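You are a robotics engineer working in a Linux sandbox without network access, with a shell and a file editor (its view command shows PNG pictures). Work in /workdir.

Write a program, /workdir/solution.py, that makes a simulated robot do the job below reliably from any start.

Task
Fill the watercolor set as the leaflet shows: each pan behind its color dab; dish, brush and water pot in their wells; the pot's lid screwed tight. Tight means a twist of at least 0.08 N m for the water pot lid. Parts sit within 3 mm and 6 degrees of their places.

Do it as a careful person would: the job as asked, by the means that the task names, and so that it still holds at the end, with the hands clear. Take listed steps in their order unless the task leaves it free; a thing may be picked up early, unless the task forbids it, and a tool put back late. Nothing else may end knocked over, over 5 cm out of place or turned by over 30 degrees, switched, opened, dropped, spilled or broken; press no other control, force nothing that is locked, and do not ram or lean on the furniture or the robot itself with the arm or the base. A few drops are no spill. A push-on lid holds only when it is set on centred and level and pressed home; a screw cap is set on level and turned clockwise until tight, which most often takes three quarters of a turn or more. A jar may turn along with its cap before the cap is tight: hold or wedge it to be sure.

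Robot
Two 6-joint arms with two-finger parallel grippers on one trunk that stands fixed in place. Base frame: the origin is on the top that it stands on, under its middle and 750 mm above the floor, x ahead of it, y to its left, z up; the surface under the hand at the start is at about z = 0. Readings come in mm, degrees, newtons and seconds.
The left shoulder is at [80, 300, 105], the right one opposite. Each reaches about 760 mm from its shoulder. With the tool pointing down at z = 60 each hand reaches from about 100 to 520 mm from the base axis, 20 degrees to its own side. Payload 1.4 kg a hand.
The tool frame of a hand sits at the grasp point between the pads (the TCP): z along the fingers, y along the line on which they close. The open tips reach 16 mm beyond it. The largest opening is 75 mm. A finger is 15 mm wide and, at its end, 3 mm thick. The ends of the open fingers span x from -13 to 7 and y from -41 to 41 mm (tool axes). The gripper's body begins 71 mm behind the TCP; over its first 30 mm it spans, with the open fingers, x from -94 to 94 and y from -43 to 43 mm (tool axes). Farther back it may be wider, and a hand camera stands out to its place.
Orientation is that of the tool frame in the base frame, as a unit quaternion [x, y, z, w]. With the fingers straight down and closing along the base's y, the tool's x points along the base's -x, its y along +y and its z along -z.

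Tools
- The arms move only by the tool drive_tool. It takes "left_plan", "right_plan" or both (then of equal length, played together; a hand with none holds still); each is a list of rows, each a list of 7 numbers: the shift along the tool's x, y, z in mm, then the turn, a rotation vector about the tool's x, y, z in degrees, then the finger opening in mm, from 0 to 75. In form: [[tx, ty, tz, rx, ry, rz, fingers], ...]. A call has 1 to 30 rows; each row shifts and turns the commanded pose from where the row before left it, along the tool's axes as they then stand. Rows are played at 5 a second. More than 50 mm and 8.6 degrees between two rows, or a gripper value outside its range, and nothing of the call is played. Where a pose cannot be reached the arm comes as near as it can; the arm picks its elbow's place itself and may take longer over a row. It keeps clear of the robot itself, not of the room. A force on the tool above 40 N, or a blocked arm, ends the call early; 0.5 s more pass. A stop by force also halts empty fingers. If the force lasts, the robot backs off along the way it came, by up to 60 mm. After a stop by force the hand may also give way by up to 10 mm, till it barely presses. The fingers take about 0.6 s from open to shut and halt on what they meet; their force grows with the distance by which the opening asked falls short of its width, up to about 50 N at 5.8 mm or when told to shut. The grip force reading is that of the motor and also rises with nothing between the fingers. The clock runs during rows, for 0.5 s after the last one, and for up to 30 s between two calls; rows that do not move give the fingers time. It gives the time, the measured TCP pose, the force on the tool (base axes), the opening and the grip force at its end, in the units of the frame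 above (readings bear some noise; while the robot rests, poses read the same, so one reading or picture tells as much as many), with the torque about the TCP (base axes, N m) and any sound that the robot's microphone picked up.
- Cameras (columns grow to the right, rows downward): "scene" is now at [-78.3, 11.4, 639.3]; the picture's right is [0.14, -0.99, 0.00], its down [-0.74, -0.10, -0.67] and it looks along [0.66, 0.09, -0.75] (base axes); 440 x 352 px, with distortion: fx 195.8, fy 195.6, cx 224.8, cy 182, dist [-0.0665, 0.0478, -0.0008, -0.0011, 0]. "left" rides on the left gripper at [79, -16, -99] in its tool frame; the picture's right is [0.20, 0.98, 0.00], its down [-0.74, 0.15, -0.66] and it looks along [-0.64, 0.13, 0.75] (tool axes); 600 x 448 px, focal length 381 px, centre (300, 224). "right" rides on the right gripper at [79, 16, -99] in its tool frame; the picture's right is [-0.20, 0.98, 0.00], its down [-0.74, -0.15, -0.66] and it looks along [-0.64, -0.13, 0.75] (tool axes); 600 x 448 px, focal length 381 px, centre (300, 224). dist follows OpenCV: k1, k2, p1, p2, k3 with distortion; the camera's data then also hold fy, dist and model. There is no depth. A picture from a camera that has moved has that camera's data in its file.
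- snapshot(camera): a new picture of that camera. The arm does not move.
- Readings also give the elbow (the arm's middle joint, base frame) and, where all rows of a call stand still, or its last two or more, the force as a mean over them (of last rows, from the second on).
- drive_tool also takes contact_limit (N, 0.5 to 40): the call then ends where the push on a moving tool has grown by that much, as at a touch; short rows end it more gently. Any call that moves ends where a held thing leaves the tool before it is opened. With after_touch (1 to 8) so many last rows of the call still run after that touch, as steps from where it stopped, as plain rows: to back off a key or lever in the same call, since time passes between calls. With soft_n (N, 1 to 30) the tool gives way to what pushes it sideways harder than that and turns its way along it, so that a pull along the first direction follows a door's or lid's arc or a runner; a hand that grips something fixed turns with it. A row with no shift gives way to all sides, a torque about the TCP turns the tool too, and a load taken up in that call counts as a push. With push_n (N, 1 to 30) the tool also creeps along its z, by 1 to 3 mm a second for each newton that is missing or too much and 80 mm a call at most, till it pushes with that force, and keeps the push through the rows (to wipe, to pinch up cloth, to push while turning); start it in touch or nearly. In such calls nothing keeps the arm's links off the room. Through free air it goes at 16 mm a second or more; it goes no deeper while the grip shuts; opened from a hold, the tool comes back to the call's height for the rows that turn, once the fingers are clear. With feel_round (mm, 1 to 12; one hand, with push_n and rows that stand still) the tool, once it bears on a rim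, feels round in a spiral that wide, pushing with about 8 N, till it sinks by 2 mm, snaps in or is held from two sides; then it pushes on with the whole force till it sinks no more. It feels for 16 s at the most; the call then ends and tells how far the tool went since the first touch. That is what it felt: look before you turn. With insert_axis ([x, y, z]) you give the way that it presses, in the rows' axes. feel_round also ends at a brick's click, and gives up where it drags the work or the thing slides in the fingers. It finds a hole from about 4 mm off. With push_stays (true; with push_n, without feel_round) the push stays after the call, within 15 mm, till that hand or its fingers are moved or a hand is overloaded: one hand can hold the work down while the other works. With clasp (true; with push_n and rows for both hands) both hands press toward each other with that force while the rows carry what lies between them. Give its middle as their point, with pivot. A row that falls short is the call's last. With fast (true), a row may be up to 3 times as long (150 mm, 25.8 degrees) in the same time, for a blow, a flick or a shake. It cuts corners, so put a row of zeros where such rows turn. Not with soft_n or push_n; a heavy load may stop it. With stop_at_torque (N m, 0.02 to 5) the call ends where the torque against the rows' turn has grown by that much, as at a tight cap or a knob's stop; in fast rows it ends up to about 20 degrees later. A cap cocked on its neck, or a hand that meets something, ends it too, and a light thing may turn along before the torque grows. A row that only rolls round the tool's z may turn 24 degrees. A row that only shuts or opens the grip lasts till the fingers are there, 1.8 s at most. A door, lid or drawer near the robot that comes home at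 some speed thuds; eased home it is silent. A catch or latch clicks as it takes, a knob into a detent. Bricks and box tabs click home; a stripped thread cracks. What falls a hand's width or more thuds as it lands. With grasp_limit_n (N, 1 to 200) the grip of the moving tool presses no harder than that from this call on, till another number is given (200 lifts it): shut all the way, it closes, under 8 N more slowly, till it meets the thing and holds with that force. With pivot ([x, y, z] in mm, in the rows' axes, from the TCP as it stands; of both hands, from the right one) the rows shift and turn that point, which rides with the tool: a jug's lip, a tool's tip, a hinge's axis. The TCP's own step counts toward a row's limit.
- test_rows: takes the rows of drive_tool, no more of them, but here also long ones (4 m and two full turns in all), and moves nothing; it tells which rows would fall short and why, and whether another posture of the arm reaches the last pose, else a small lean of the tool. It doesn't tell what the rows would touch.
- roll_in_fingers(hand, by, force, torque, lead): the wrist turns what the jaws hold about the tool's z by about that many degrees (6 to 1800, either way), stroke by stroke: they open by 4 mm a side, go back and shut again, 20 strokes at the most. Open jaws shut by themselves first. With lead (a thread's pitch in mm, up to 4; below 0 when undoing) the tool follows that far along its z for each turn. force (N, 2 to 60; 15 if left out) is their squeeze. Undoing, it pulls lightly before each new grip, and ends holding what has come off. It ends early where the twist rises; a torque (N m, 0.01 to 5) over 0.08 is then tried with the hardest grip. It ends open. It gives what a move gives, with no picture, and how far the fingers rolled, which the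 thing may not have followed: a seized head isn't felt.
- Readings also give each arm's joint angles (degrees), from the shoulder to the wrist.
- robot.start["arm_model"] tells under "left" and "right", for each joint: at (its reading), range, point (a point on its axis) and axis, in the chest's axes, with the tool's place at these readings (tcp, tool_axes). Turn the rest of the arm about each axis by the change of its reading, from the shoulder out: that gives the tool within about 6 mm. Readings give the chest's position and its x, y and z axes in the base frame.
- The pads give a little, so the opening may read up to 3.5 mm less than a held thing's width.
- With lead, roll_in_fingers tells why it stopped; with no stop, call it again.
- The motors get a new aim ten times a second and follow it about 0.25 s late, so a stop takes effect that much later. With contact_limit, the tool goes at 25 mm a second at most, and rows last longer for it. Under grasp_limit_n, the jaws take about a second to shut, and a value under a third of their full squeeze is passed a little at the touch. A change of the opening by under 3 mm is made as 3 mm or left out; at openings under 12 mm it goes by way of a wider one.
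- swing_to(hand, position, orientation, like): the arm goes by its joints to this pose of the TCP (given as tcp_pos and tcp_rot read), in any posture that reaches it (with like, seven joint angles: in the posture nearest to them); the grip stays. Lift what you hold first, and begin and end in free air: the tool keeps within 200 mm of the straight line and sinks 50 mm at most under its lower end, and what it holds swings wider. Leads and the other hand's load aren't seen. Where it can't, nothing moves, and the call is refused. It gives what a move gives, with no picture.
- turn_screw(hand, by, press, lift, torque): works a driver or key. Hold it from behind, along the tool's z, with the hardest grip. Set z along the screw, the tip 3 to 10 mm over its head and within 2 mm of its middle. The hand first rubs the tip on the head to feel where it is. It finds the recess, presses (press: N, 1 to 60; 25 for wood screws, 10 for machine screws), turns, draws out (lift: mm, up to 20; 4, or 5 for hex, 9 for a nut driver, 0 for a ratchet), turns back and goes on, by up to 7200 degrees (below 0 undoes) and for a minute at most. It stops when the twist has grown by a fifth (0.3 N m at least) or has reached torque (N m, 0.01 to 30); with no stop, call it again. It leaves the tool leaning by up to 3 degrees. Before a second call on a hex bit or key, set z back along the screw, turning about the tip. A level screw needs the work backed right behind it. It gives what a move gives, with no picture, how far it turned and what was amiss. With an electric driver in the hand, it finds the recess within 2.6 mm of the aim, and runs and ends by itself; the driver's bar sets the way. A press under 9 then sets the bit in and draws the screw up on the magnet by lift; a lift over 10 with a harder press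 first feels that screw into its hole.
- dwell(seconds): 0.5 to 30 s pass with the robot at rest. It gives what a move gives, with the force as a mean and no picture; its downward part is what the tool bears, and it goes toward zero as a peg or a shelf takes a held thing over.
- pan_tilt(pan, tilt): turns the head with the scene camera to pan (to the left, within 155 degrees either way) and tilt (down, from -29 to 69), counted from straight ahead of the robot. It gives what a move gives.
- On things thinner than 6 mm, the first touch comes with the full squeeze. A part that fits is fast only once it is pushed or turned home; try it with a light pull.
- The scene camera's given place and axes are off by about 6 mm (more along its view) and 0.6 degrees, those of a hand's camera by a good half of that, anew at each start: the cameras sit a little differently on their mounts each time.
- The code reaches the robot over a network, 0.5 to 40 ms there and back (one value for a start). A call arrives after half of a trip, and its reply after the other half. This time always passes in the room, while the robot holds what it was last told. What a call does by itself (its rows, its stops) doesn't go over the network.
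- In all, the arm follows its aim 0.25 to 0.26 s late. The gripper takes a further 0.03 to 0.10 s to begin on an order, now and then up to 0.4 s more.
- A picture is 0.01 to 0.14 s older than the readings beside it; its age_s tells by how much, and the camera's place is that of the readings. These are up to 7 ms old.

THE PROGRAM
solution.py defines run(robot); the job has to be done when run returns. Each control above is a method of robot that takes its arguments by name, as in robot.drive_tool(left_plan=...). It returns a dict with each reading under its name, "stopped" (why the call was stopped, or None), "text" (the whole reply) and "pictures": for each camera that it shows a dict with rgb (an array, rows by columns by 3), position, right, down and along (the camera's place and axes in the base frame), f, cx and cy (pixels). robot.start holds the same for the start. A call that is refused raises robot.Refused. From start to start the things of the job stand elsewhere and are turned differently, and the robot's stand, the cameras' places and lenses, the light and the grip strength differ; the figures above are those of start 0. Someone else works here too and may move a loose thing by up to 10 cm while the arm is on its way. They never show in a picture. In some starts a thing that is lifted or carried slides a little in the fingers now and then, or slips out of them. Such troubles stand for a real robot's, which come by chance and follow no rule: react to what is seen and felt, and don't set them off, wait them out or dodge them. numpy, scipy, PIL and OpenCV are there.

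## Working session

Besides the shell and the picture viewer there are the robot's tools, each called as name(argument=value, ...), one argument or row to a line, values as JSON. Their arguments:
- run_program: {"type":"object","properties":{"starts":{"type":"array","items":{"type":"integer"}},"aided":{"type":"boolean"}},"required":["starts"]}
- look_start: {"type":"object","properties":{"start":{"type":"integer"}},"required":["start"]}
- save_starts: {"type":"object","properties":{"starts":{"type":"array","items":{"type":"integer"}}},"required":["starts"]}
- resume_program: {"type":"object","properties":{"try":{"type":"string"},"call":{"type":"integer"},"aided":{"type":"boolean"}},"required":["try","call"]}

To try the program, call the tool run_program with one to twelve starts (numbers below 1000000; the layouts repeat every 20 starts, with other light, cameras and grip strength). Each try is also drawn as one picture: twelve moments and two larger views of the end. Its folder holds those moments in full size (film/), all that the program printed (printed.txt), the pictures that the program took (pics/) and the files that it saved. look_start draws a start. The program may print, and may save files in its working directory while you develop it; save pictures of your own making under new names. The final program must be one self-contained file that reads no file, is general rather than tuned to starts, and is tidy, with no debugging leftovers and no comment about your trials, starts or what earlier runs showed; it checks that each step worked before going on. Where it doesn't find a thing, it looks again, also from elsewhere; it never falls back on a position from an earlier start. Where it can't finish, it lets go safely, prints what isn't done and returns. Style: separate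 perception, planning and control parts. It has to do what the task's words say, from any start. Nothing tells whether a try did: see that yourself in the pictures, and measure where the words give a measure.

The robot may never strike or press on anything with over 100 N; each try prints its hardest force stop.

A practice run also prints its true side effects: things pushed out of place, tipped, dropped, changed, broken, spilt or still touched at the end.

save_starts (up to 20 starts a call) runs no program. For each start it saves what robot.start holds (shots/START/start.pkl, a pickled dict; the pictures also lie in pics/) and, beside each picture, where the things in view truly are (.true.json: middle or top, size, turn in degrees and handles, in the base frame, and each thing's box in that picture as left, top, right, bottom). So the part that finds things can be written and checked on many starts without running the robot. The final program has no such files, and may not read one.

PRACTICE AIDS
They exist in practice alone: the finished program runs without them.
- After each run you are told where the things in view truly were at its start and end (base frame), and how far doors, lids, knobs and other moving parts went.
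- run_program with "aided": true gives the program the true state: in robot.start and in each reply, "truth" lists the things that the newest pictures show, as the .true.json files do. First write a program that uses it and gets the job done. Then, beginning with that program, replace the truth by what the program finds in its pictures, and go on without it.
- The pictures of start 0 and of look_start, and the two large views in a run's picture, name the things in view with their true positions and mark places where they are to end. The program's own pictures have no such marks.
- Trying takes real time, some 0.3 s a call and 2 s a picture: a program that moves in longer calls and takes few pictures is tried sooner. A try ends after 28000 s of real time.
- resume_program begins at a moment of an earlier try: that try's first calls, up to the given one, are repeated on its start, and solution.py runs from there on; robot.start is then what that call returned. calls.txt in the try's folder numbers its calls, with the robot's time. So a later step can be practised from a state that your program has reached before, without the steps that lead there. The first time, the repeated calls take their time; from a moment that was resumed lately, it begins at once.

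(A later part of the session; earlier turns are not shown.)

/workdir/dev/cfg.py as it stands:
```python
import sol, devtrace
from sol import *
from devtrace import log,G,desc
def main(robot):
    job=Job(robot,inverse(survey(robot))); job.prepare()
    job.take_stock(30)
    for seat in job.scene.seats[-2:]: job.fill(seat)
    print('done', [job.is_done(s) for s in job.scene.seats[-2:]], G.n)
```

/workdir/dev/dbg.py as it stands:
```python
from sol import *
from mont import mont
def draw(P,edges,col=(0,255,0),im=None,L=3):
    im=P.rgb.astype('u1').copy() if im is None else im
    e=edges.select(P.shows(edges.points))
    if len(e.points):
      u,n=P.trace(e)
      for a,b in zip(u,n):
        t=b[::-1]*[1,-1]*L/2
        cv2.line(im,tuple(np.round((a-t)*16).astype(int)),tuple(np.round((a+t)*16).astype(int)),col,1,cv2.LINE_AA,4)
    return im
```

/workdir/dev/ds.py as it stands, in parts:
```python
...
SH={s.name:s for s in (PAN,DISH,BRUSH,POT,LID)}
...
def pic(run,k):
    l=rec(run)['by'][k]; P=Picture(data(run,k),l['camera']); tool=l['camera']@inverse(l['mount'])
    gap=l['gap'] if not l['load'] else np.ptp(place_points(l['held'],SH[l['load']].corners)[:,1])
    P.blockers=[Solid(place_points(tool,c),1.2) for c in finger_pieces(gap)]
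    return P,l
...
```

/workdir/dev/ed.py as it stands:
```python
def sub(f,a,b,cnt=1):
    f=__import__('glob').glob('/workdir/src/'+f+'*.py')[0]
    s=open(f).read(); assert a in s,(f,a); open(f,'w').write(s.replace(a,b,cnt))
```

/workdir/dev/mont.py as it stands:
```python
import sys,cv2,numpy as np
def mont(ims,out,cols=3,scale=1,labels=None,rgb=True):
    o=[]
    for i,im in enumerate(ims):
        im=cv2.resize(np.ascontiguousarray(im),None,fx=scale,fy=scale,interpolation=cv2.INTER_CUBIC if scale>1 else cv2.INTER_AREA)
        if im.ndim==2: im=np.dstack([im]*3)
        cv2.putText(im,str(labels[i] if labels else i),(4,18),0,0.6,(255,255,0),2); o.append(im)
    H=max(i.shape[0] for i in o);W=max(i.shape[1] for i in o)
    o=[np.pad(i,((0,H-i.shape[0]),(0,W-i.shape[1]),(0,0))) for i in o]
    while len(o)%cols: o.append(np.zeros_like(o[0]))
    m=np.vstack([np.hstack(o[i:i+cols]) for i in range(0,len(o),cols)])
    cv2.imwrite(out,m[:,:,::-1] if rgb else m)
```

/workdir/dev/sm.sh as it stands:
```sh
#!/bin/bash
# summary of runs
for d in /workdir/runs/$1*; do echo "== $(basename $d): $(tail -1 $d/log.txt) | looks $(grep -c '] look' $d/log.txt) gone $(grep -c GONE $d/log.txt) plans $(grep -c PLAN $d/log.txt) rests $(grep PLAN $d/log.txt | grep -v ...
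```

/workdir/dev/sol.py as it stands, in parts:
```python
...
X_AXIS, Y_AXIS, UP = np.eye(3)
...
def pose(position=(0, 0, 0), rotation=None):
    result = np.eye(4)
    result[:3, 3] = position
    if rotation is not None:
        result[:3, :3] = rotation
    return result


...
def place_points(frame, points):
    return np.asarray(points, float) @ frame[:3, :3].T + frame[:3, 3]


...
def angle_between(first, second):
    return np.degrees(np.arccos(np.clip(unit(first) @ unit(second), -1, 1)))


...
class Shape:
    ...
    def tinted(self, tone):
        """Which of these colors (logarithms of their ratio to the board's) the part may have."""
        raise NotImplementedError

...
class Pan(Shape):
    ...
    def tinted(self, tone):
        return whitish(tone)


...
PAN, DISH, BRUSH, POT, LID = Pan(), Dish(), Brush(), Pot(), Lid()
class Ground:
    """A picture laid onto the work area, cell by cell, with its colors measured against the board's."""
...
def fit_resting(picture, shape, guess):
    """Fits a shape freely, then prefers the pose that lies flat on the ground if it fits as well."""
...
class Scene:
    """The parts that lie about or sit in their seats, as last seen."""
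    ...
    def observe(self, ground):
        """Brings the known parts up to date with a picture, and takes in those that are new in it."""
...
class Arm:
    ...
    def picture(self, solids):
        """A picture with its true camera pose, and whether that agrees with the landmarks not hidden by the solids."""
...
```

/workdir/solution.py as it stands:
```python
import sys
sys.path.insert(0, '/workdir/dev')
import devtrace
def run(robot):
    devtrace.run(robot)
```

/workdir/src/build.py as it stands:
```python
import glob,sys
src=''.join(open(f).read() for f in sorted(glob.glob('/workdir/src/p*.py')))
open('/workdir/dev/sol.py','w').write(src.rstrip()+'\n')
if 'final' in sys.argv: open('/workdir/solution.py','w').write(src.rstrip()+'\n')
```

View /workdir/v/a.png

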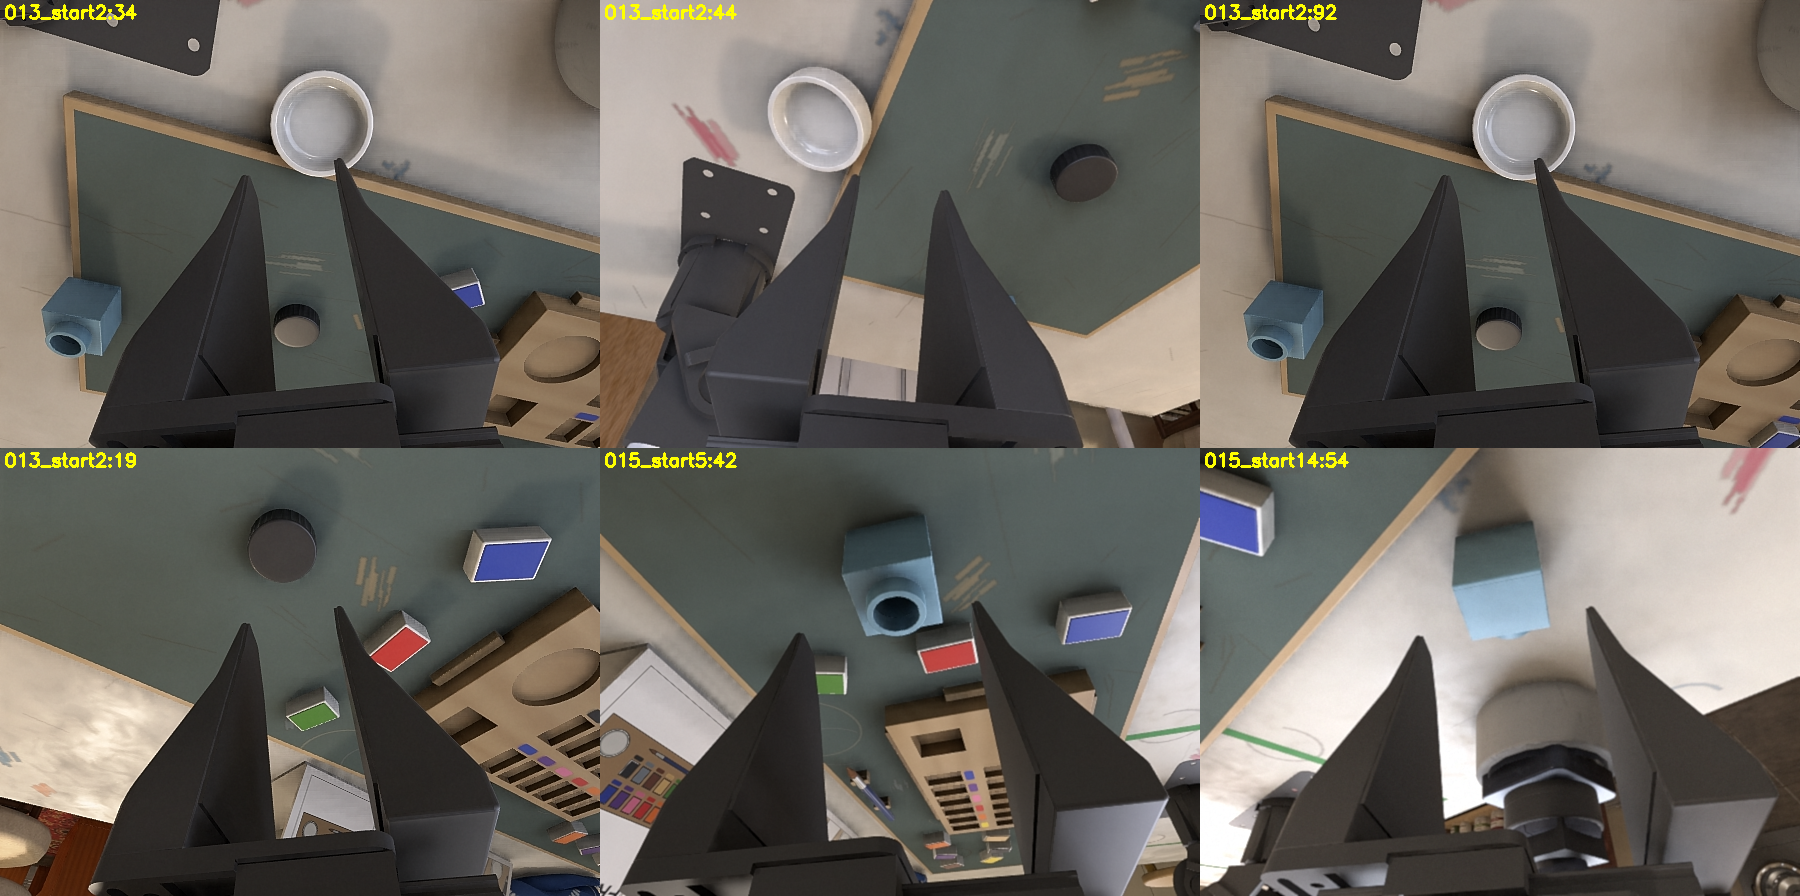

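```bash
cd /workdir/dev; cat > t16.py <<'E'
from ds import *
import sys,sol
name=sys.argv[1]; sh=SH[name]
old=sol.fit_resting; fits=[]
def fr(P,s,g):
    f=old(P,s,g); fits.append(f); return f
sol.fit_resting=fr
oi=Ground._identify
def ident(self,s,cells):
    fits.clear(); r=oi(self,s,cells)
    if s is sh: print('   cand',cells.mean(axis=0)[:2].round(),len(cells),r is not None,[(f'{f.support:.2f}/{f.weakest:.2f}',place_points(f.pose,s.middle).round().tolist(),round(angle_between(f.pose[:3,2],UP))) for f in sorted(fits,key=lambda f:-f.support)[:2]])
    return r
Ground._identify=ident
ims=[]
for a in sys.argv[2:]:
    run,k=a.split(':'); k=int(k); print(a)
    P,l=pic(run,k); g=Ground(P,l['board'])
    t=sh.tinted(g.tones)&g.shown; im=np.dstack([t*255,(t&g.notable)*255,g.shown*90]).astype('u1')
    ys,xs=np.nonzero(g.shown); ims.append(cv2.resize(np.pad(im,((0,200),(0,300),(0,0)))[ys.min():ys.min()+200,xs.min():xs.min()+300],(600,400)))
    sc=Scene(); sc.observe(g)
mont(ims,'/workdir/v/a.png',3,1,sys.argv[2:])
E
python3 t16.py pan 013_start2:19 015_start5:42;  python3 t16.py "water pot" 015_start14:54 015_start14:57; python3 t16.py dish 013_start2:34 013_start2:44 013_start2:92 013_start2:113 013_start2:156
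```

```text
013_start2:19
   cand [   9. -186.] 54 False [('0.95/0.86', [15.0, -190.0, 19.0], 0), ('0.95/0.86', [15.0, -190.0, 19.0], 0)]
   cand [  88. -186.] 60 True [('0.93/0.88', [95.0, -190.0, 19.0], 0), ('0.93/0.87', [95.0, -190.0, 19.0], 0)]
015_start5:42
   cand [ -91. -114.] 73 False [('0.53/0.43', [-73.0, -143.0, 43.0], 32), ('0.47/0.19', [-72.0, -137.0, 42.0], 21)]
   cand [ -96. -190.] 64 False [('0.36/0.10', [-88.0, -198.0, 20.0], 22), ('0.33/0.08', [-88.0, -194.0, 20.0], 11)]
   cand [  19. -185.] 37 True [('0.96/0.94', [15.0, -190.0, 19.0], 0), ('0.96/0.94', [15.0, -190.0, 19.0], 0)]
015_start14:54
   cand [-169. -239.] 360 False [('0.76/0.41', [-163.0, -245.0, 18.0], 90), ('0.76/0.41', [-163.0, -245.0, 18.0], 90)]
015_start14:57
   cand [-167. -240.] 361 False [('0.72/0.53', [-161.0, -245.0, 18.0], 106), ('0.71/0.38', [-163.0, -245.0, 18.0], 90)]
013_start2:34
   cand [-158. -312.] 491 False [('0.68/0.52', [-139.0, -309.0, 9.0], 8), ('0.61/0.43', [-143.0, -308.0, 19.0], 40)]
   cand [-149. -359.] 295 False [('0.29/0.05', [-139.0, -357.0, 23.0], 35), ('0.27/0.04', [-143.0, -357.0, 23.0], 35)]
   cand [-141. -270.] 202 False [('0.29/0.04', [-139.0, -268.0, 16.0], 19), ('0.28/0.06', [-138.0, -261.0, 23.0], 41)]
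013_start2:44
   cand [-147. -329.] 515 False [('0.42/0.09', [-138.0, -312.0, 20.0], 39), ('0.42/0.16', [-140.0, -311.0, 17.0], 7)]
   cand [-148. -282.] 414 False [('0.38/0.06', [-136.0, -294.0, 15.0], 24), ('0.31/0.06', [-138.0, -289.0, 23.0], 39)]
   cand [-193. -334.] 365 False [('0.28/0.04', [-184.0, -327.0, 21.0], 39), ('0.24/0.03', [-181.0, -325.0, 19.0], 27)]
   cand [-209. -428.] 141 False [('0.25/0.10', [-202.0, -422.0, 22.0], 44), ('0.24/0.04', [-203.0, -430.0, 23.0], 42)]
   cand [-208. -380.] 114 False [('0.15/0.02', [-198.0, -370.0, 22.0], 38), ('0.14/0.02', [-200.0, -371.0, 16.0], 19)]
013_start2:92
   cand [-158. -312.] 482 False [('0.61/0.45', [-145.0, -309.0, 21.0], 39), ('0.61/0.48', [-141.0, -309.0, 17.0], 0)]
   cand [-149. -360.] 301 False [('0.32/0.06', [-139.0, -356.0, 24.0], 37), ('0.26/0.04', [-141.0, -356.0, 18.0], 17)]
   cand [-142. -271.] 204 False [('0.29/0.05', [-137.0, -261.0, 21.0], 40), ('0.28/0.04', [-139.0, -269.0, 19.0], 18)]
013_start2:113
   cand [-152. -313.] 568 False [('0.73/0.43', [-138.0, -307.0, 15.0], 14), ('0.60/0.32', [-139.0, -312.0, 6.0], 10)]
   cand [-194. -335.] 358 False [('0.31/0.04', [-184.0, -327.0, 21.0], 39), ('0.30/0.04', [-179.0, -327.0, 19.0], 29)]
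   cand [-144. -272.] 261 False [('0.34/0.08', [-137.0, -274.0, 24.0], 44), ('0.33/0.07', [-137.0, -262.0, 23.0], 35)]
   cand [-209. -425.] 135 False [('0.27/0.05', [-204.0, -432.0, 21.0], 43), ('0.24/0.04', [-202.0, -422.0, 21.0], 40)]
   cand [-208. -379.] 109 False [('0.18/0.02', [-200.0, -372.0, 14.0], 19), ('0.15/0.02', [-201.0, -375.0, 16.0], 23)]
   cand [-141. -355.] 216 False [('0.37/0.34', [-136.0, -338.0, 26.0], 47), ('0.34/0.17', [-130.0, -353.0, 25.0], 37)]
013_start2:156
   cand [-151. -312.] 565 False [('0.63/0.32', [-139.0, -313.0, 5.0], 6), ('0.57/0.34', [-140.0, -313.0, 13.0], 23)]
   cand [-193. -335.] 355 False [('0.33/0.06', [-179.0, -328.0, 18.0], 29), ('0.31/0.04', [-184.0, -324.0, 22.0], 39)]
   cand [-209. -428.] 141 False [('0.27/0.09', [-200.0, -421.0, 22.0], 41), ('0.22/0.04', [-205.0, -431.0, 21.0], 44)]
   cand [-146. -275.] 245 False [('0.32/0.07', [-136.0, -275.0, 22.0], 43), ('0.28/0.05', [-136.0, -269.0, 25.0], 40)]
   cand [-208. -380.] 114 False [('0.16/0.02', [-201.0, -375.0, 15.0], 24), ('0.15/0.02', [-199.0, -373.0, 14.0], 21)]
   cand [-140. -354.] 218 False [('0.35/0.19', [-136.0, -338.0, 26.0], 47), ('0.31/0.16', [-129.0, -353.0, 26.0], 37)]
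```

View /workdir/v/a.png

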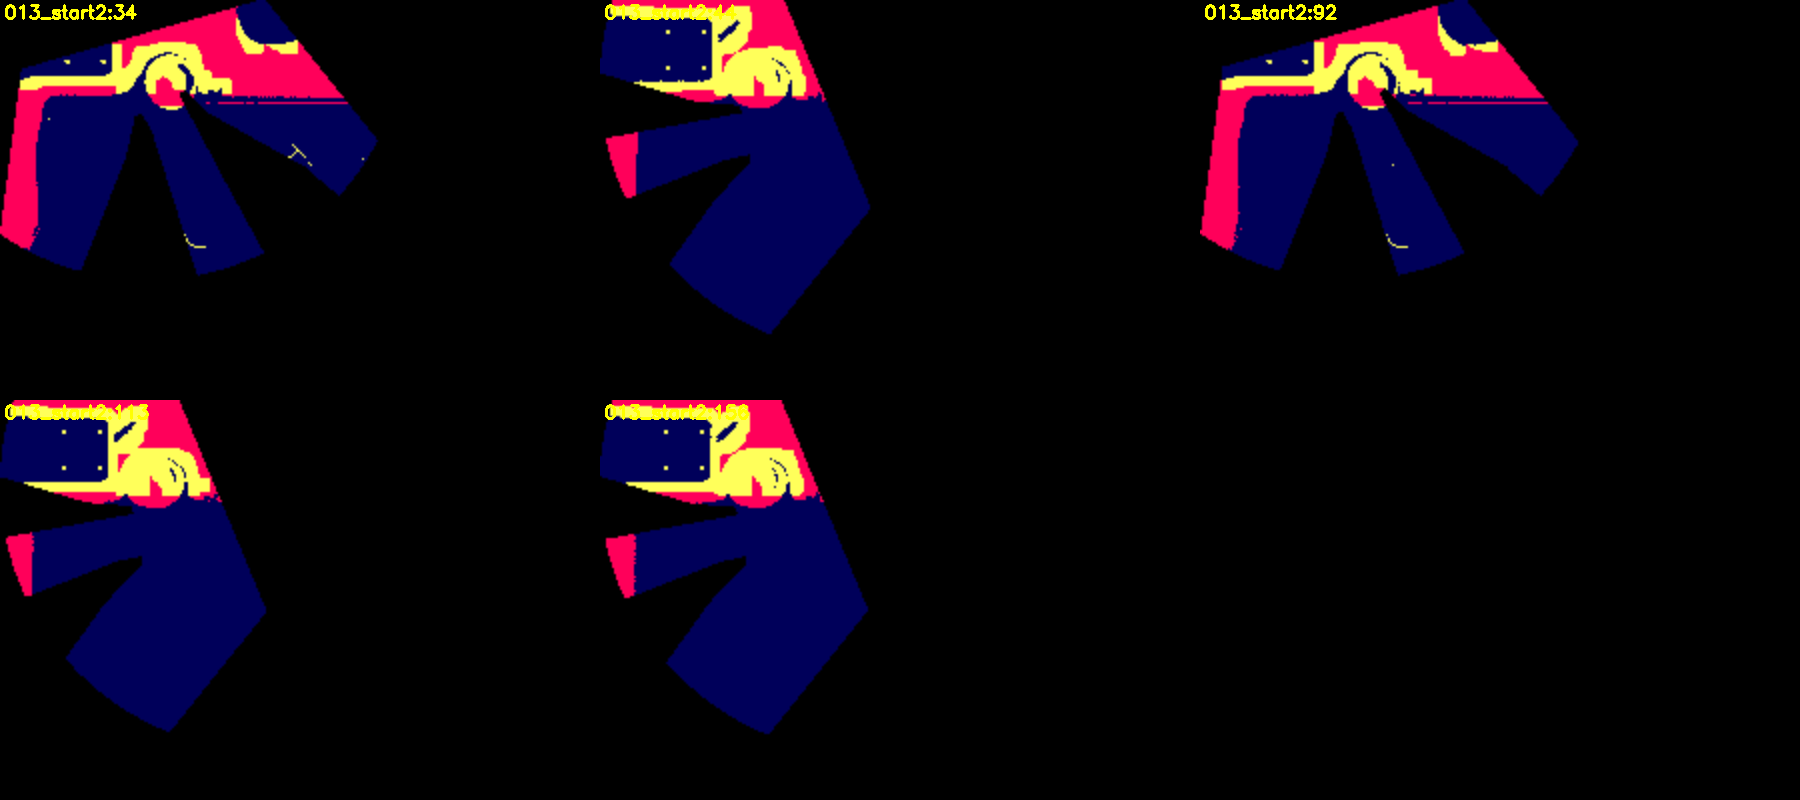

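```bash
cd /workdir/dev; python3 - <<'E'
from ed import sub
sub('p4','''for tilt in (20, 38)], 45)''','''for tilt in (14, 26, 38)], 45)''')
sub('p4','''    patch, tint_share = 36, 0.1
''','''    patch, tint_share = 36, 0.07
''')
sub('p4','''        radius = 0.35 * shape.patch * picture.focal''','''        radius = (0.6 if shape is DISH else 0.35) * shape.patch * picture.focal''')
sub('p4','''for guess in ranked[:4]]
''','''for guess in ranked[:4]]
            fits += [fit_resting(picture, shape, fit.pose) for fit in fits if fit.support > 0.5 and fit.pose[2, 2] < 0.995]
''')
E
cd ..; python3 src/build.py; cd dev;  python3 t16.py dish 013_start2:34 013_start2:44 013_start2:92 013_start2:113 013_start2:156 | grep -A2 start;  python3 t16.py pan 013_start2:19 015_start5:42
```

```text
013_start2:34
   cand [-158. -312.] 491 True [('0.97/0.94', [-139.0, -308.0, 17.0], 15), ('0.95/0.91', [-140.0, -309.0, 18.0], 13)]
   cand [-153. -352.] 335 False [('0.30/0.04', [-141.0, -357.0, 20.0], 29), ('0.28/0.05', [-137.0, -355.0, 23.0], 40)]
--
013_start2:44
   cand [-147. -329.] 515 True [('0.96/0.92', [-138.0, -308.0, 14.0], 15), ('0.96/0.92', [-138.0, -308.0, 14.0], 15)]
   cand [-187. -334.] 435 False [('0.33/0.04', [-178.0, -327.0, 20.0], 30), ('0.31/0.07', [-170.0, -332.0, 14.0], 18)]
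--
013_start2:92
   cand [-158. -312.] 482 True [('0.95/0.90', [-140.0, -309.0, 18.0], 13), ('0.93/0.81', [-138.0, -308.0, 14.0], 15)]
   cand [-155. -351.] 337 False [('0.34/0.11', [-142.0, -323.0, 21.0], 38), ('0.25/0.05', [-137.0, -355.0, 23.0], 40)]
013_start2:113
   cand [-152. -313.] 568 True [('0.96/0.93', [-138.0, -308.0, 14.0], 15), ('0.71/0.32', [-138.0, -304.0, 19.0], 14)]
   cand [-188. -333.] 433 False [('0.36/0.10', [-177.0, -332.0, 16.0], 30), ('0.31/0.04', [-184.0, -326.0, 22.0], 39)]
--
013_start2:156
   cand [-151. -312.] 565 True [('0.96/0.94', [-139.0, -308.0, 14.0], 15), ('0.96/0.93', [-139.0, -308.0, 14.0], 15)]
   cand [-189. -333.] 424 False [('0.33/0.06', [-177.0, -331.0, 18.0], 30), ('0.31/0.04', [-184.0, -324.0, 22.0], 39)]
013_start2:19
   cand [   9. -186.] 54 False [('0.95/0.86', [15.0, -190.0, 19.0], 0), ('0.95/0.86', [15.0, -190.0, 19.0], 0)]
   cand [  88. -186.] 60 True [('0.93/0.88', [95.0, -190.0, 19.0], 0), ('0.93/0.87', [95.0, -190.0, 19.0], 0)]
   cand [ -56. -189.] 33 True [('0.93/0.74', [-57.0, -190.0, 19.0], 0), ('0.93/0.74', [-57.0, -190.0, 19.0], 0)]
   cand [ 141. -292.] 33 False [('0.52/0.31', [156.0, -284.0, 23.0], 90), ('0.51/0.30', [156.0, -284.0, 23.0], 90)]
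   cand [ -60. -114.] 23 False [('0.48/0.18', [-63.0, -141.0, 41.0], 90), ('0.46/0.19', [-60.0, -146.0, 39.0], 90)]
015_start5:42
   cand [ -91. -114.] 73 False [('0.53/0.43', [-73.0, -143.0, 43.0], 32), ('0.47/0.19', [-72.0, -137.0, 42.0], 21)]
   cand [ -96. -190.] 64 False [('0.36/0.10', [-88.0, -198.0, 20.0], 22), ('0.33/0.08', [-88.0, -194.0, 20.0], 11)]
   cand [  19. -185.] 37 True [('0.96/0.94', [15.0, -190.0, 19.0], 0), ('0.96/0.94', [15.0, -190.0, 19.0], 0)]
   cand [-105. -153.] 32 False [('0.45/0.20', [-97.0, -178.0, 22.0], 25), ('0.25/0.06', [-93.0, -168.0, 22.0], 102)]
   cand [  83. -184.] 26 False [('0.86/0.81', [95.0, -190.0, 19.0], 0), ('0.85/0.81', [95.0, -190.0, 19.0], 0)]
```

```bash
cd /workdir; printf 'import sol\ndef main(robot): sol.run(robot)\n' > dev/cfg.py; df -h /workdir | tail -1
```

```text
/dev/vda        252G  3.6G   78G   5% /
```

run_program(
  starts=[23,27,34,35],
  aided=true,
)

```text
start 23: the program ran to its end; ended at 762 s after 420 calls; force stops 0; side effects: none; picture: runs/016_start23/film.png
truly, at the start (base frame, mm): large watercolor pan middle [379.0, 427.0, 19.0], turned -146.0 degrees; large watercolor pan middle [318.0, -74.0, 19.0], turned 86.0 degrees; square water pot middle [362.0, -140.0, 33.0], turned -82.0 degrees; large watercolor pan middle [220.0, 310.0, 19.0], turned -99.0 degrees; large watercolor pan middle [362.0, 373.0, 19.0], turned 11.0 degrees; short wash brush middle [409.0, 120.0, 23.0], turned -90.0 degrees; large watercolor pan middle [220.0, -70.0, 19.0], turned -95.0 degrees; large watercolor pan middle [220.0, 375.0, 19.0], turned -94.0 degrees; large watercolor pan middle [380.0, -70.0, 19.0], turned -110.0 degrees; large watercolor pan middle [300.0, 310.0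, 19.0], turned -110.0 degrees; small mixing dish middle [166.0, -181.0, 18.0], turned 42.0 degrees; large watercolor pan middle [300.0, 375.0, 19.0], turned -102.0 degrees; large watercolor pan middle [370.0, 321.0, 19.0], turned -27.0 degrees; water pot lid middle [371.0, -274.0, 18.0], turned -111.0 degrees; watercolor board middle [305.0, 120.0, 12.0], turned -90.0 degrees; wooden pan holder middle [285.0, 120.0, 21.0], turned -90.0 degrees
truly, at the end (base frame, mm): large watercolor pan middle [279.0, 145.0, 31.0], turned 90.0 degrees; large watercolor pan middle [331.0, 232.0, 31.0], turned -90.0 degrees; large watercolor pan middle [330.0, 174.0, 31.0], turned 90.0 degrees; square water pot middle [323.0, 22.0, 39.0], turned 1.0 degrees; large watercolor pan middle [331.0, 145.0, 31.0], turned 90.0 degrees; large watercolor pan middle [331.0, 116.0, 31.0], turned -90.0 degrees; short wash brush middle [233.0, 161.0, 30.0], turned -90.0 degrees; large watercolor pan middle [331.0, 87.0, 31.0], turned -90.0 degrees; large watercolor pan middle [279.0, 232.0, 31.0], turned -90.0 degrees; large watercolor pan middle [279.0, 116.0, 31.0], turned 90.0 degrees; large watercolor pan middle [279.0, 203.0, 31.0], turned 90.0 degrees; large watercolor pan middle [278.0, 174.0, 31.0], turned -90.0 degrees; small mixing dish middle [255.0, 26.0, 33.0], turned 44.0 degrees; large watercolor pan middle [279.0, 87.0, 31.0], turned 90.0 degrees; large watercolor pan middle [331.0, 203.0, 31.0], turned -90.0 degrees; water pot lid middle [323.0, 22.0, 57.0], turned -52.0 degrees
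The set is filled and the lid is tight.

start 27: the program ran to its end; ended at 768 s after 444 calls; force stops 0; side effects: none; picture: runs/016_start27/film.png
truly, at the start (base frame, mm): large watercolor pan middle [330.0, 540.0, 19.0], turned -68.0 degrees; large watercolor pan middle [250.0, 540.0, 19.0], turned -77.0 degrees; large watercolor pan middle [250.0, 30.0, 19.0], turned -89.0 degrees; square water pot middle [258.0, -124.0, 33.0], turned -95.0 degrees; large watercolor pan middle [170.0, 410.0, 19.0], turned -99.0 degrees; large watercolor pan middle [322.0, 488.0, 19.0], turned -75.0 degrees; short wash brush middle [359.0, 220.0, 23.0], turned -90.0 degrees; large watercolor pan middle [162.0, 45.0, 19.0], turned 50.0 degrees; large watercolor pan middle [170.0, 475.0, 19.0], turned -94.0 degrees; large watercolor pan middle [170.0, 540.0, 19.0], turned -83.0 degrees; large watercolor pan middle [330.0, 30.0, 19.0], turned -110.0 degrees; large watercolor pan middle [250.0, 410.0, 19.0], turned -110.0 degrees; small mixing dish middle [146.0, -90.0, 20.0], turned -12.0 degrees; large watercolor pan middle [250.0, 475.0, 19.0], turned -102.0 degrees; large watercolor pan middle [330.0, 410.0, 19.0], turned -76.0 degrees; water pot lid middle [286.0, -192.0, 18.0], turned 15.0 degrees
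truly, at the end (base frame, mm): large watercolor pan middle [229.0, 245.0, 31.0], turned 90.0 degrees; large watercolor pan middle [281.0, 332.0, 31.0], turned -90.0 degrees; large watercolor pan middle [281.0, 274.0, 31.0], turned -90.0 degrees; square water pot middle [273.0, 122.0, 39.0], turned -89.0 degrees; large watercolor pan middle [281.0, 245.0, 31.0], turned 90.0 degrees; large watercolor pan middle [281.0, 216.0, 31.0], turned 90.0 degrees; short wash brush middle [183.0, 261.0, 29.0], turned -90.0 degrees; large watercolor pan middle [281.0, 187.0, 31.0], turned 90.0 degrees; large watercolor pan middle [229.0, 332.0, 31.0], turned -90.0 degrees; large watercolor pan middle [229.0, 216.0, 31.0], turned 90.0 degrees; large watercolor pan middle [229.0, 303.0, 31.0], turned -90.0 degrees; large watercolor pan middle [229.0, 274.0, 31.0], turned 90.0 degrees; small mixing dish middle [205.0, 126.0, 33.0], turned 166.0 degrees; large watercolor pan middle [229.0, 187.0, 31.0], turned 90.0 degrees; large watercolor pan middle [281.0, 303.0, 31.0], turned 90.0 degrees; water pot lid middle [273.0, 122.0, 57.0], turned -93.0 degrees
lid: the lid is not as it was seen before
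The set is filled and the lid is tight.

start 34: the program ran to its end; ended at 818 s after 441 calls; force stops 0; side effects: none; picture: runs/016_start34/film.png
truly, at the start (base frame, mm): large watercolor pan middle [380.0, 490.0, 19.0], turned -68.0 degrees; large watercolor pan middle [300.0, -20.0, 19.0], turned -89.0 degrees; square water pot middle [123.0, -76.0, 18.0], turned -32.0 degrees; large watercolor pan middle [220.0, 360.0, 19.0], turned -99.0 degrees; large watercolor pan middle [380.0, 425.0, 19.0], turned -110.0 degrees; short wash brush middle [409.0, 170.0, 23.0], turned -90.0 degrees; large watercolor pan middle [225.0, -29.0, 19.0], turned 113.0 degrees; large watercolor pan middle [220.0, 490.0, 19.0], turned -83.0 degrees; large watercolor pan middle [380.0, -20.0, 19.0], turned -110.0 degrees; large watercolor pan middle [300.0, 360.0, 19.0], turned -110.0 degrees; small mixing dish middle [229.0, -243.0, 20.0], turned -177.0 degrees; large watercolor pan middle [380.0, 360.0, 19.0], turned -76.0 degrees; water pot lid middle [362.0, -188.0, 18.0], turned 175.0 degrees; watercolor board middle [305.0, 170.0, 12.0], turned -90.0 degrees; wooden pan holder middle [285.0, 170.0, 21.0], turned -90.0 degrees; watercolor set leaflet middle [561.0, 71.0, 133.0], turned -92.0 degrees
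truly, at the end (base frame, mm): large watercolor pan middle [279.0, 195.0, 31.0], turned 90.0 degrees; large watercolor pan middle [331.0, 282.0, 31.0], turned -90.0 degrees; large watercolor pan middle [330.0, 223.0, 31.0], turned -90.0 degrees; square water pot middle [322.0, 72.0, 39.0], turned 1.0 degrees; large watercolor pan middle [331.0, 194.0, 31.0], turned 90.0 degrees; large watercolor pan middle [331.0, 166.0, 31.0], turned 90.0 degrees; short wash brush middle [233.0, 211.0, 30.0], turned -90.0 degrees; large watercolor pan middle [331.0, 137.0, 31.0], turned 90.0 degrees; large watercolor pan middle [279.0, 282.0, 31.0], turned -90.0 degrees; large watercolor pan middle [279.0, 165.0, 31.0], turned 90.0 degrees; large watercolor pan middle [279.0, 253.0, 31.0], turned 90.0 degrees; large watercolor pan middle [278.0, 223.0, 31.0], turned 90.0 degrees; small mixing dish middle [254.0, 75.0, 33.0], turned -85.0 degrees; large watercolor pan middle [278.0, 136.0, 31.0], turned 90.0 degrees; large watercolor pan middle [331.0, 253.0, 31.0], turned 90.0 degrees; water pot lid middle [322.0, 72.0, 57.0], turned 0.0 degrees
The set is filled and the lid is tight.

start 35: the program ran to its end; ended at 800 s after 441 calls; force stops 0; side effects: none; picture: runs/016_start35/film.png
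truly, at the start (base frame, mm): large watercolor pan middle [364.0, 338.0, 19.0], turned -162.0 degrees; large watercolor pan middle [300.0, 340.0, 19.0], turned -77.0 degrees; large watercolor pan middle [300.0, -170.0, 19.0], turned -89.0 degrees; square water pot middle [378.0, -245.0, 33.0], turned -160.0 degrees; large watercolor pan middle [220.0, 210.0, 19.0], turned -99.0 degrees; large watercolor pan middle [380.0, 275.0, 19.0], turned -110.0 degrees; short wash brush middle [409.0, 20.0, 23.0], turned -90.0 degrees; large watercolor pan middle [239.0, -165.0, 19.0], turned -132.0 degrees; large watercolor pan middle [220.0, 275.0, 19.0], turned -94.0 degrees; large watercolor pan middle [220.0, 340.0, 19.0], turned -83.0 degrees; large watercolor pan middle [380.0, -170.0, 19.0], turned -110.0 degrees; large watercolor pan middle [319.0, 203.0, 19.0], turned 124.0 degrees; small mixing dish middle [212.0, -373.0, 20.0], turned 116.0 degrees; large watercolor pan middle [312.0, 293.0, 19.0], turned -33.0 degrees; large watercolor pan middle [380.0, 210.0, 19.0], turned -76.0 degrees; water pot lid middle [289.0, -237.0, 18.0], turned -158.0 degrees
truly, at the end (base frame, mm): large watercolor pan middle [278.0, 45.0, 31.0], turned 90.0 degrees; large watercolor pan middle [331.0, 132.0, 31.0], turned -90.0 degrees; large watercolor pan middle [331.0, 74.0, 31.0], turned -90.0 degrees; square water pot middle [323.0, -78.0, 39.0], turned -89.0 degrees; large watercolor pan middle [330.0, 45.0, 31.0], turned -90.0 degrees; large watercolor pan middle [331.0, 16.0, 31.0], turned -90.0 degrees; short wash brush middle [233.0, 61.0, 30.0], turned -90.0 degrees; large watercolor pan middle [331.0, -13.0, 31.0], turned -90.0 degrees; large watercolor pan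 middle [278.0, 132.0, 31.0], turned -90.0 degrees; large watercolor pan middle [278.0, 16.0, 31.0], turned -90.0 degrees; large watercolor pan middle [279.0, 103.0, 31.0], turned -90.0 degrees; large watercolor pan middle [279.0, 74.0, 31.0], turned 90.0 degrees; small mixing dish middle [255.0, -74.0, 33.0], turned 103.0 degrees; large watercolor pan middle [279.0, -13.0, 31.0], turned -90.0 degrees; large watercolor pan middle [331.0, 103.0, 31.0], turned -90.0 degrees; water pot lid middle [323.0, -78.0, 57.0], turned 118.0 degrees
The set is filled and the lid is tight.
```

```bash
cd /workdir; dev/sm.sh 016 4; ls runs/016_start23 runs/016_start23/film; sed -n '/SCREW/,$p' runs/016_start23/log.txt | grep -E "follow|grip" | cut -c1-150 | head -40
```

```text
== 016_start23: [420   762s] END real 892 cpu 122 | looks 99 gone 2 plans 17 rests 1
The set is filled and the lid is tight.
[405   738s]    STOP drive_tool stopped in row 6 (left hand): the torque grew by the amount asked; the commanded pose is now the measured one
[409   744s]    STOP drive_tool stopped in row 4 (left hand): the torque grew by the amount asked; the commanded pose is now the measured one
== 016_start27: [444   768s] END real 872 cpu 86 | looks 104 gone 1 plans 18 rests 1
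lid: the lid is not as it was seen before
The set is filled and the lid is tight.
[431   749s]    STOP drive_tool stopped in row 9 (left hand): the torque grew by the amount asked; the commanded pose is now the measured one
[435   756s]    STOP drive_tool stopped in row 4 (left hand): the torque grew by the amount asked; the commanded pose is now the measured one
== 016_start34: [441   818s] END real 907 cpu 102 | looks 100 gone 0 plans 19 rests 3
The set is filled and the lid is tight.
[352   658s]    STOP drive_tool stopped in row 2 (left hand): the force on the tool changed by as much as was asked; the commanded pose now lies on the row's line, as far
[428   796s]    STOP drive_tool stopped in row 9 (left hand): the torque grew by the amount asked; the commanded pose is now the measured one
[432   802s]    STOP drive_tool stopped in row 4 (left hand): the torque grew by the amount asked; the commanded pose is now the measured one
== 016_start35: [441   800s] END real 957 cpu 149 | looks 112 gone 5 plans 17 rests 1
The set is filled and the lid is tight.
[428   776s]    STOP drive_tool stopped in row 9 (right hand): the torque grew by the amount asked; the commanded pose is now the measured one
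[432   783s]    STOP drive_tool stopped in row 4 (right hand): the torque grew by the amount asked; the commanded pose is now the measured one
runs/016_start23:
calls.txt
film
film.png
log.txt
pics
printed.txt
rec.pkl
solution.py
state_105.pkl
state_124.pkl
state_141.pkl
state_157.pkl
state_176.pkl
state_194.pkl
state_214.pkl
state_231.pkl
state_250.pkl
state_271.pkl
state_293.pkl
state_310.pkl
state_325.pkl
state_343.pkl
state_37.pkl
state_413.pkl
state_88.pkl

runs/016_start23/film:
00_0s.png
01_31s.png
02_74s.png
03_103s.png
04_138s.png
05_172s.png
06_243s.png
07_309s.png
08_385s.png
09_484s.png
10_667s.png
11_762s.png
[383   680s]    follow 20 err [ 1.8  0.6  0.6 -0.   0.2 -0.4] F [ 0.  -0.4  1. ] gap 46.1
[385   686s]    follow 12 err [ 1.5  0.6  0.8 -0.1  0.  -0.4] F [ 0.1 -0.4  0.6] gap 46.1
[388   689s]    grip gap 31.9
[390   696s]    follow 30 err [-0.1  0.1  2.  -0.1  0.   0.4] F [ 0.8 -2.4  5.9] gap 31.8 T 0.01 yaw -132
[392   702s]    follow 12 err [-0.5  0.7 -1.4 -0.1  0.2 -0. ] F [ 0.9 -1.1  0. ] gap 46.8
[394   705s]    grip gap 32.1
[396   712s]    follow 30 err [ 0.3  0.5  0.6 -0.   0.3  0.7] F [ 0.1 -0.9  2.3] gap 32.1 T 0.04 yaw -131
[398   719s]    follow 12 err [ 0.5  0.8 -0.3  0.   0.1 -0.3] F [ 1.1 -1.2 -0.6] gap 47.0
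[399   720s]    grip gap 31.9
[401   728s]    follow 30 err [ 0.5  0.6  0.5 -0.   0.2  0.5] F [ 1.  -0.8  3.7] gap 31.9 T 0.04 yaw -131
[403   734s]    follow 12 err [ 0.9  1.  -0.2  0.1 -0.  -0.1] F [ 0.1 -1.6 -0.1] gap 46.9
[404   735s]    grip gap 31.8
[405   738s]    follow 30 err [ -0.8  -1.1   0.9   0.5   0.3 151.5] F [ 0.5 -0.6  0.3] gap 31.8 T 0.04 yaw 20
[407   742s]    follow 12 err [-0.7  0.5 -0.6  0.3 -0.  -0.5] F [ 1.2 -0.9  0. ] gap 46.8
[408   743s]    grip gap 31.9
[409   744s]    follow 30 err [ -0.9  -1.    1.2   0.2  -0.4 170.8] F [ 2.2 -0.5  3.2] gap 32.1 T -0.11 yaw 39
[411   746s]    follow 2 err [-0.4  0.3 -1.6  0.1  0.   0.4] F [-0.6  0.5 -0.5] gap 47.0
[414   752s]    follow 7 err [-1.2 -0.4 -1.2 -0.2 -0.1  0.3] F [ 0.5 -0.2 -0.2] gap 29.3
[416   754s]    follow 5 err [-1.4 -1.2 -1.  -0.1 -0.   0.2] F [-0.5 -0.2  0.3] gap 29.3
[418   757s]    follow 7 err [-0.2 -0.2 -0.1 -0.  -0.   0.6] F [-0.3  1.1  0.1] gap 29.3
[420   762s]    follow 22 err [-2.6 -1.1 -1.9 -0.1  0.2  0.7] F [-0.2 -0.2  0.2] gap 29.3
```

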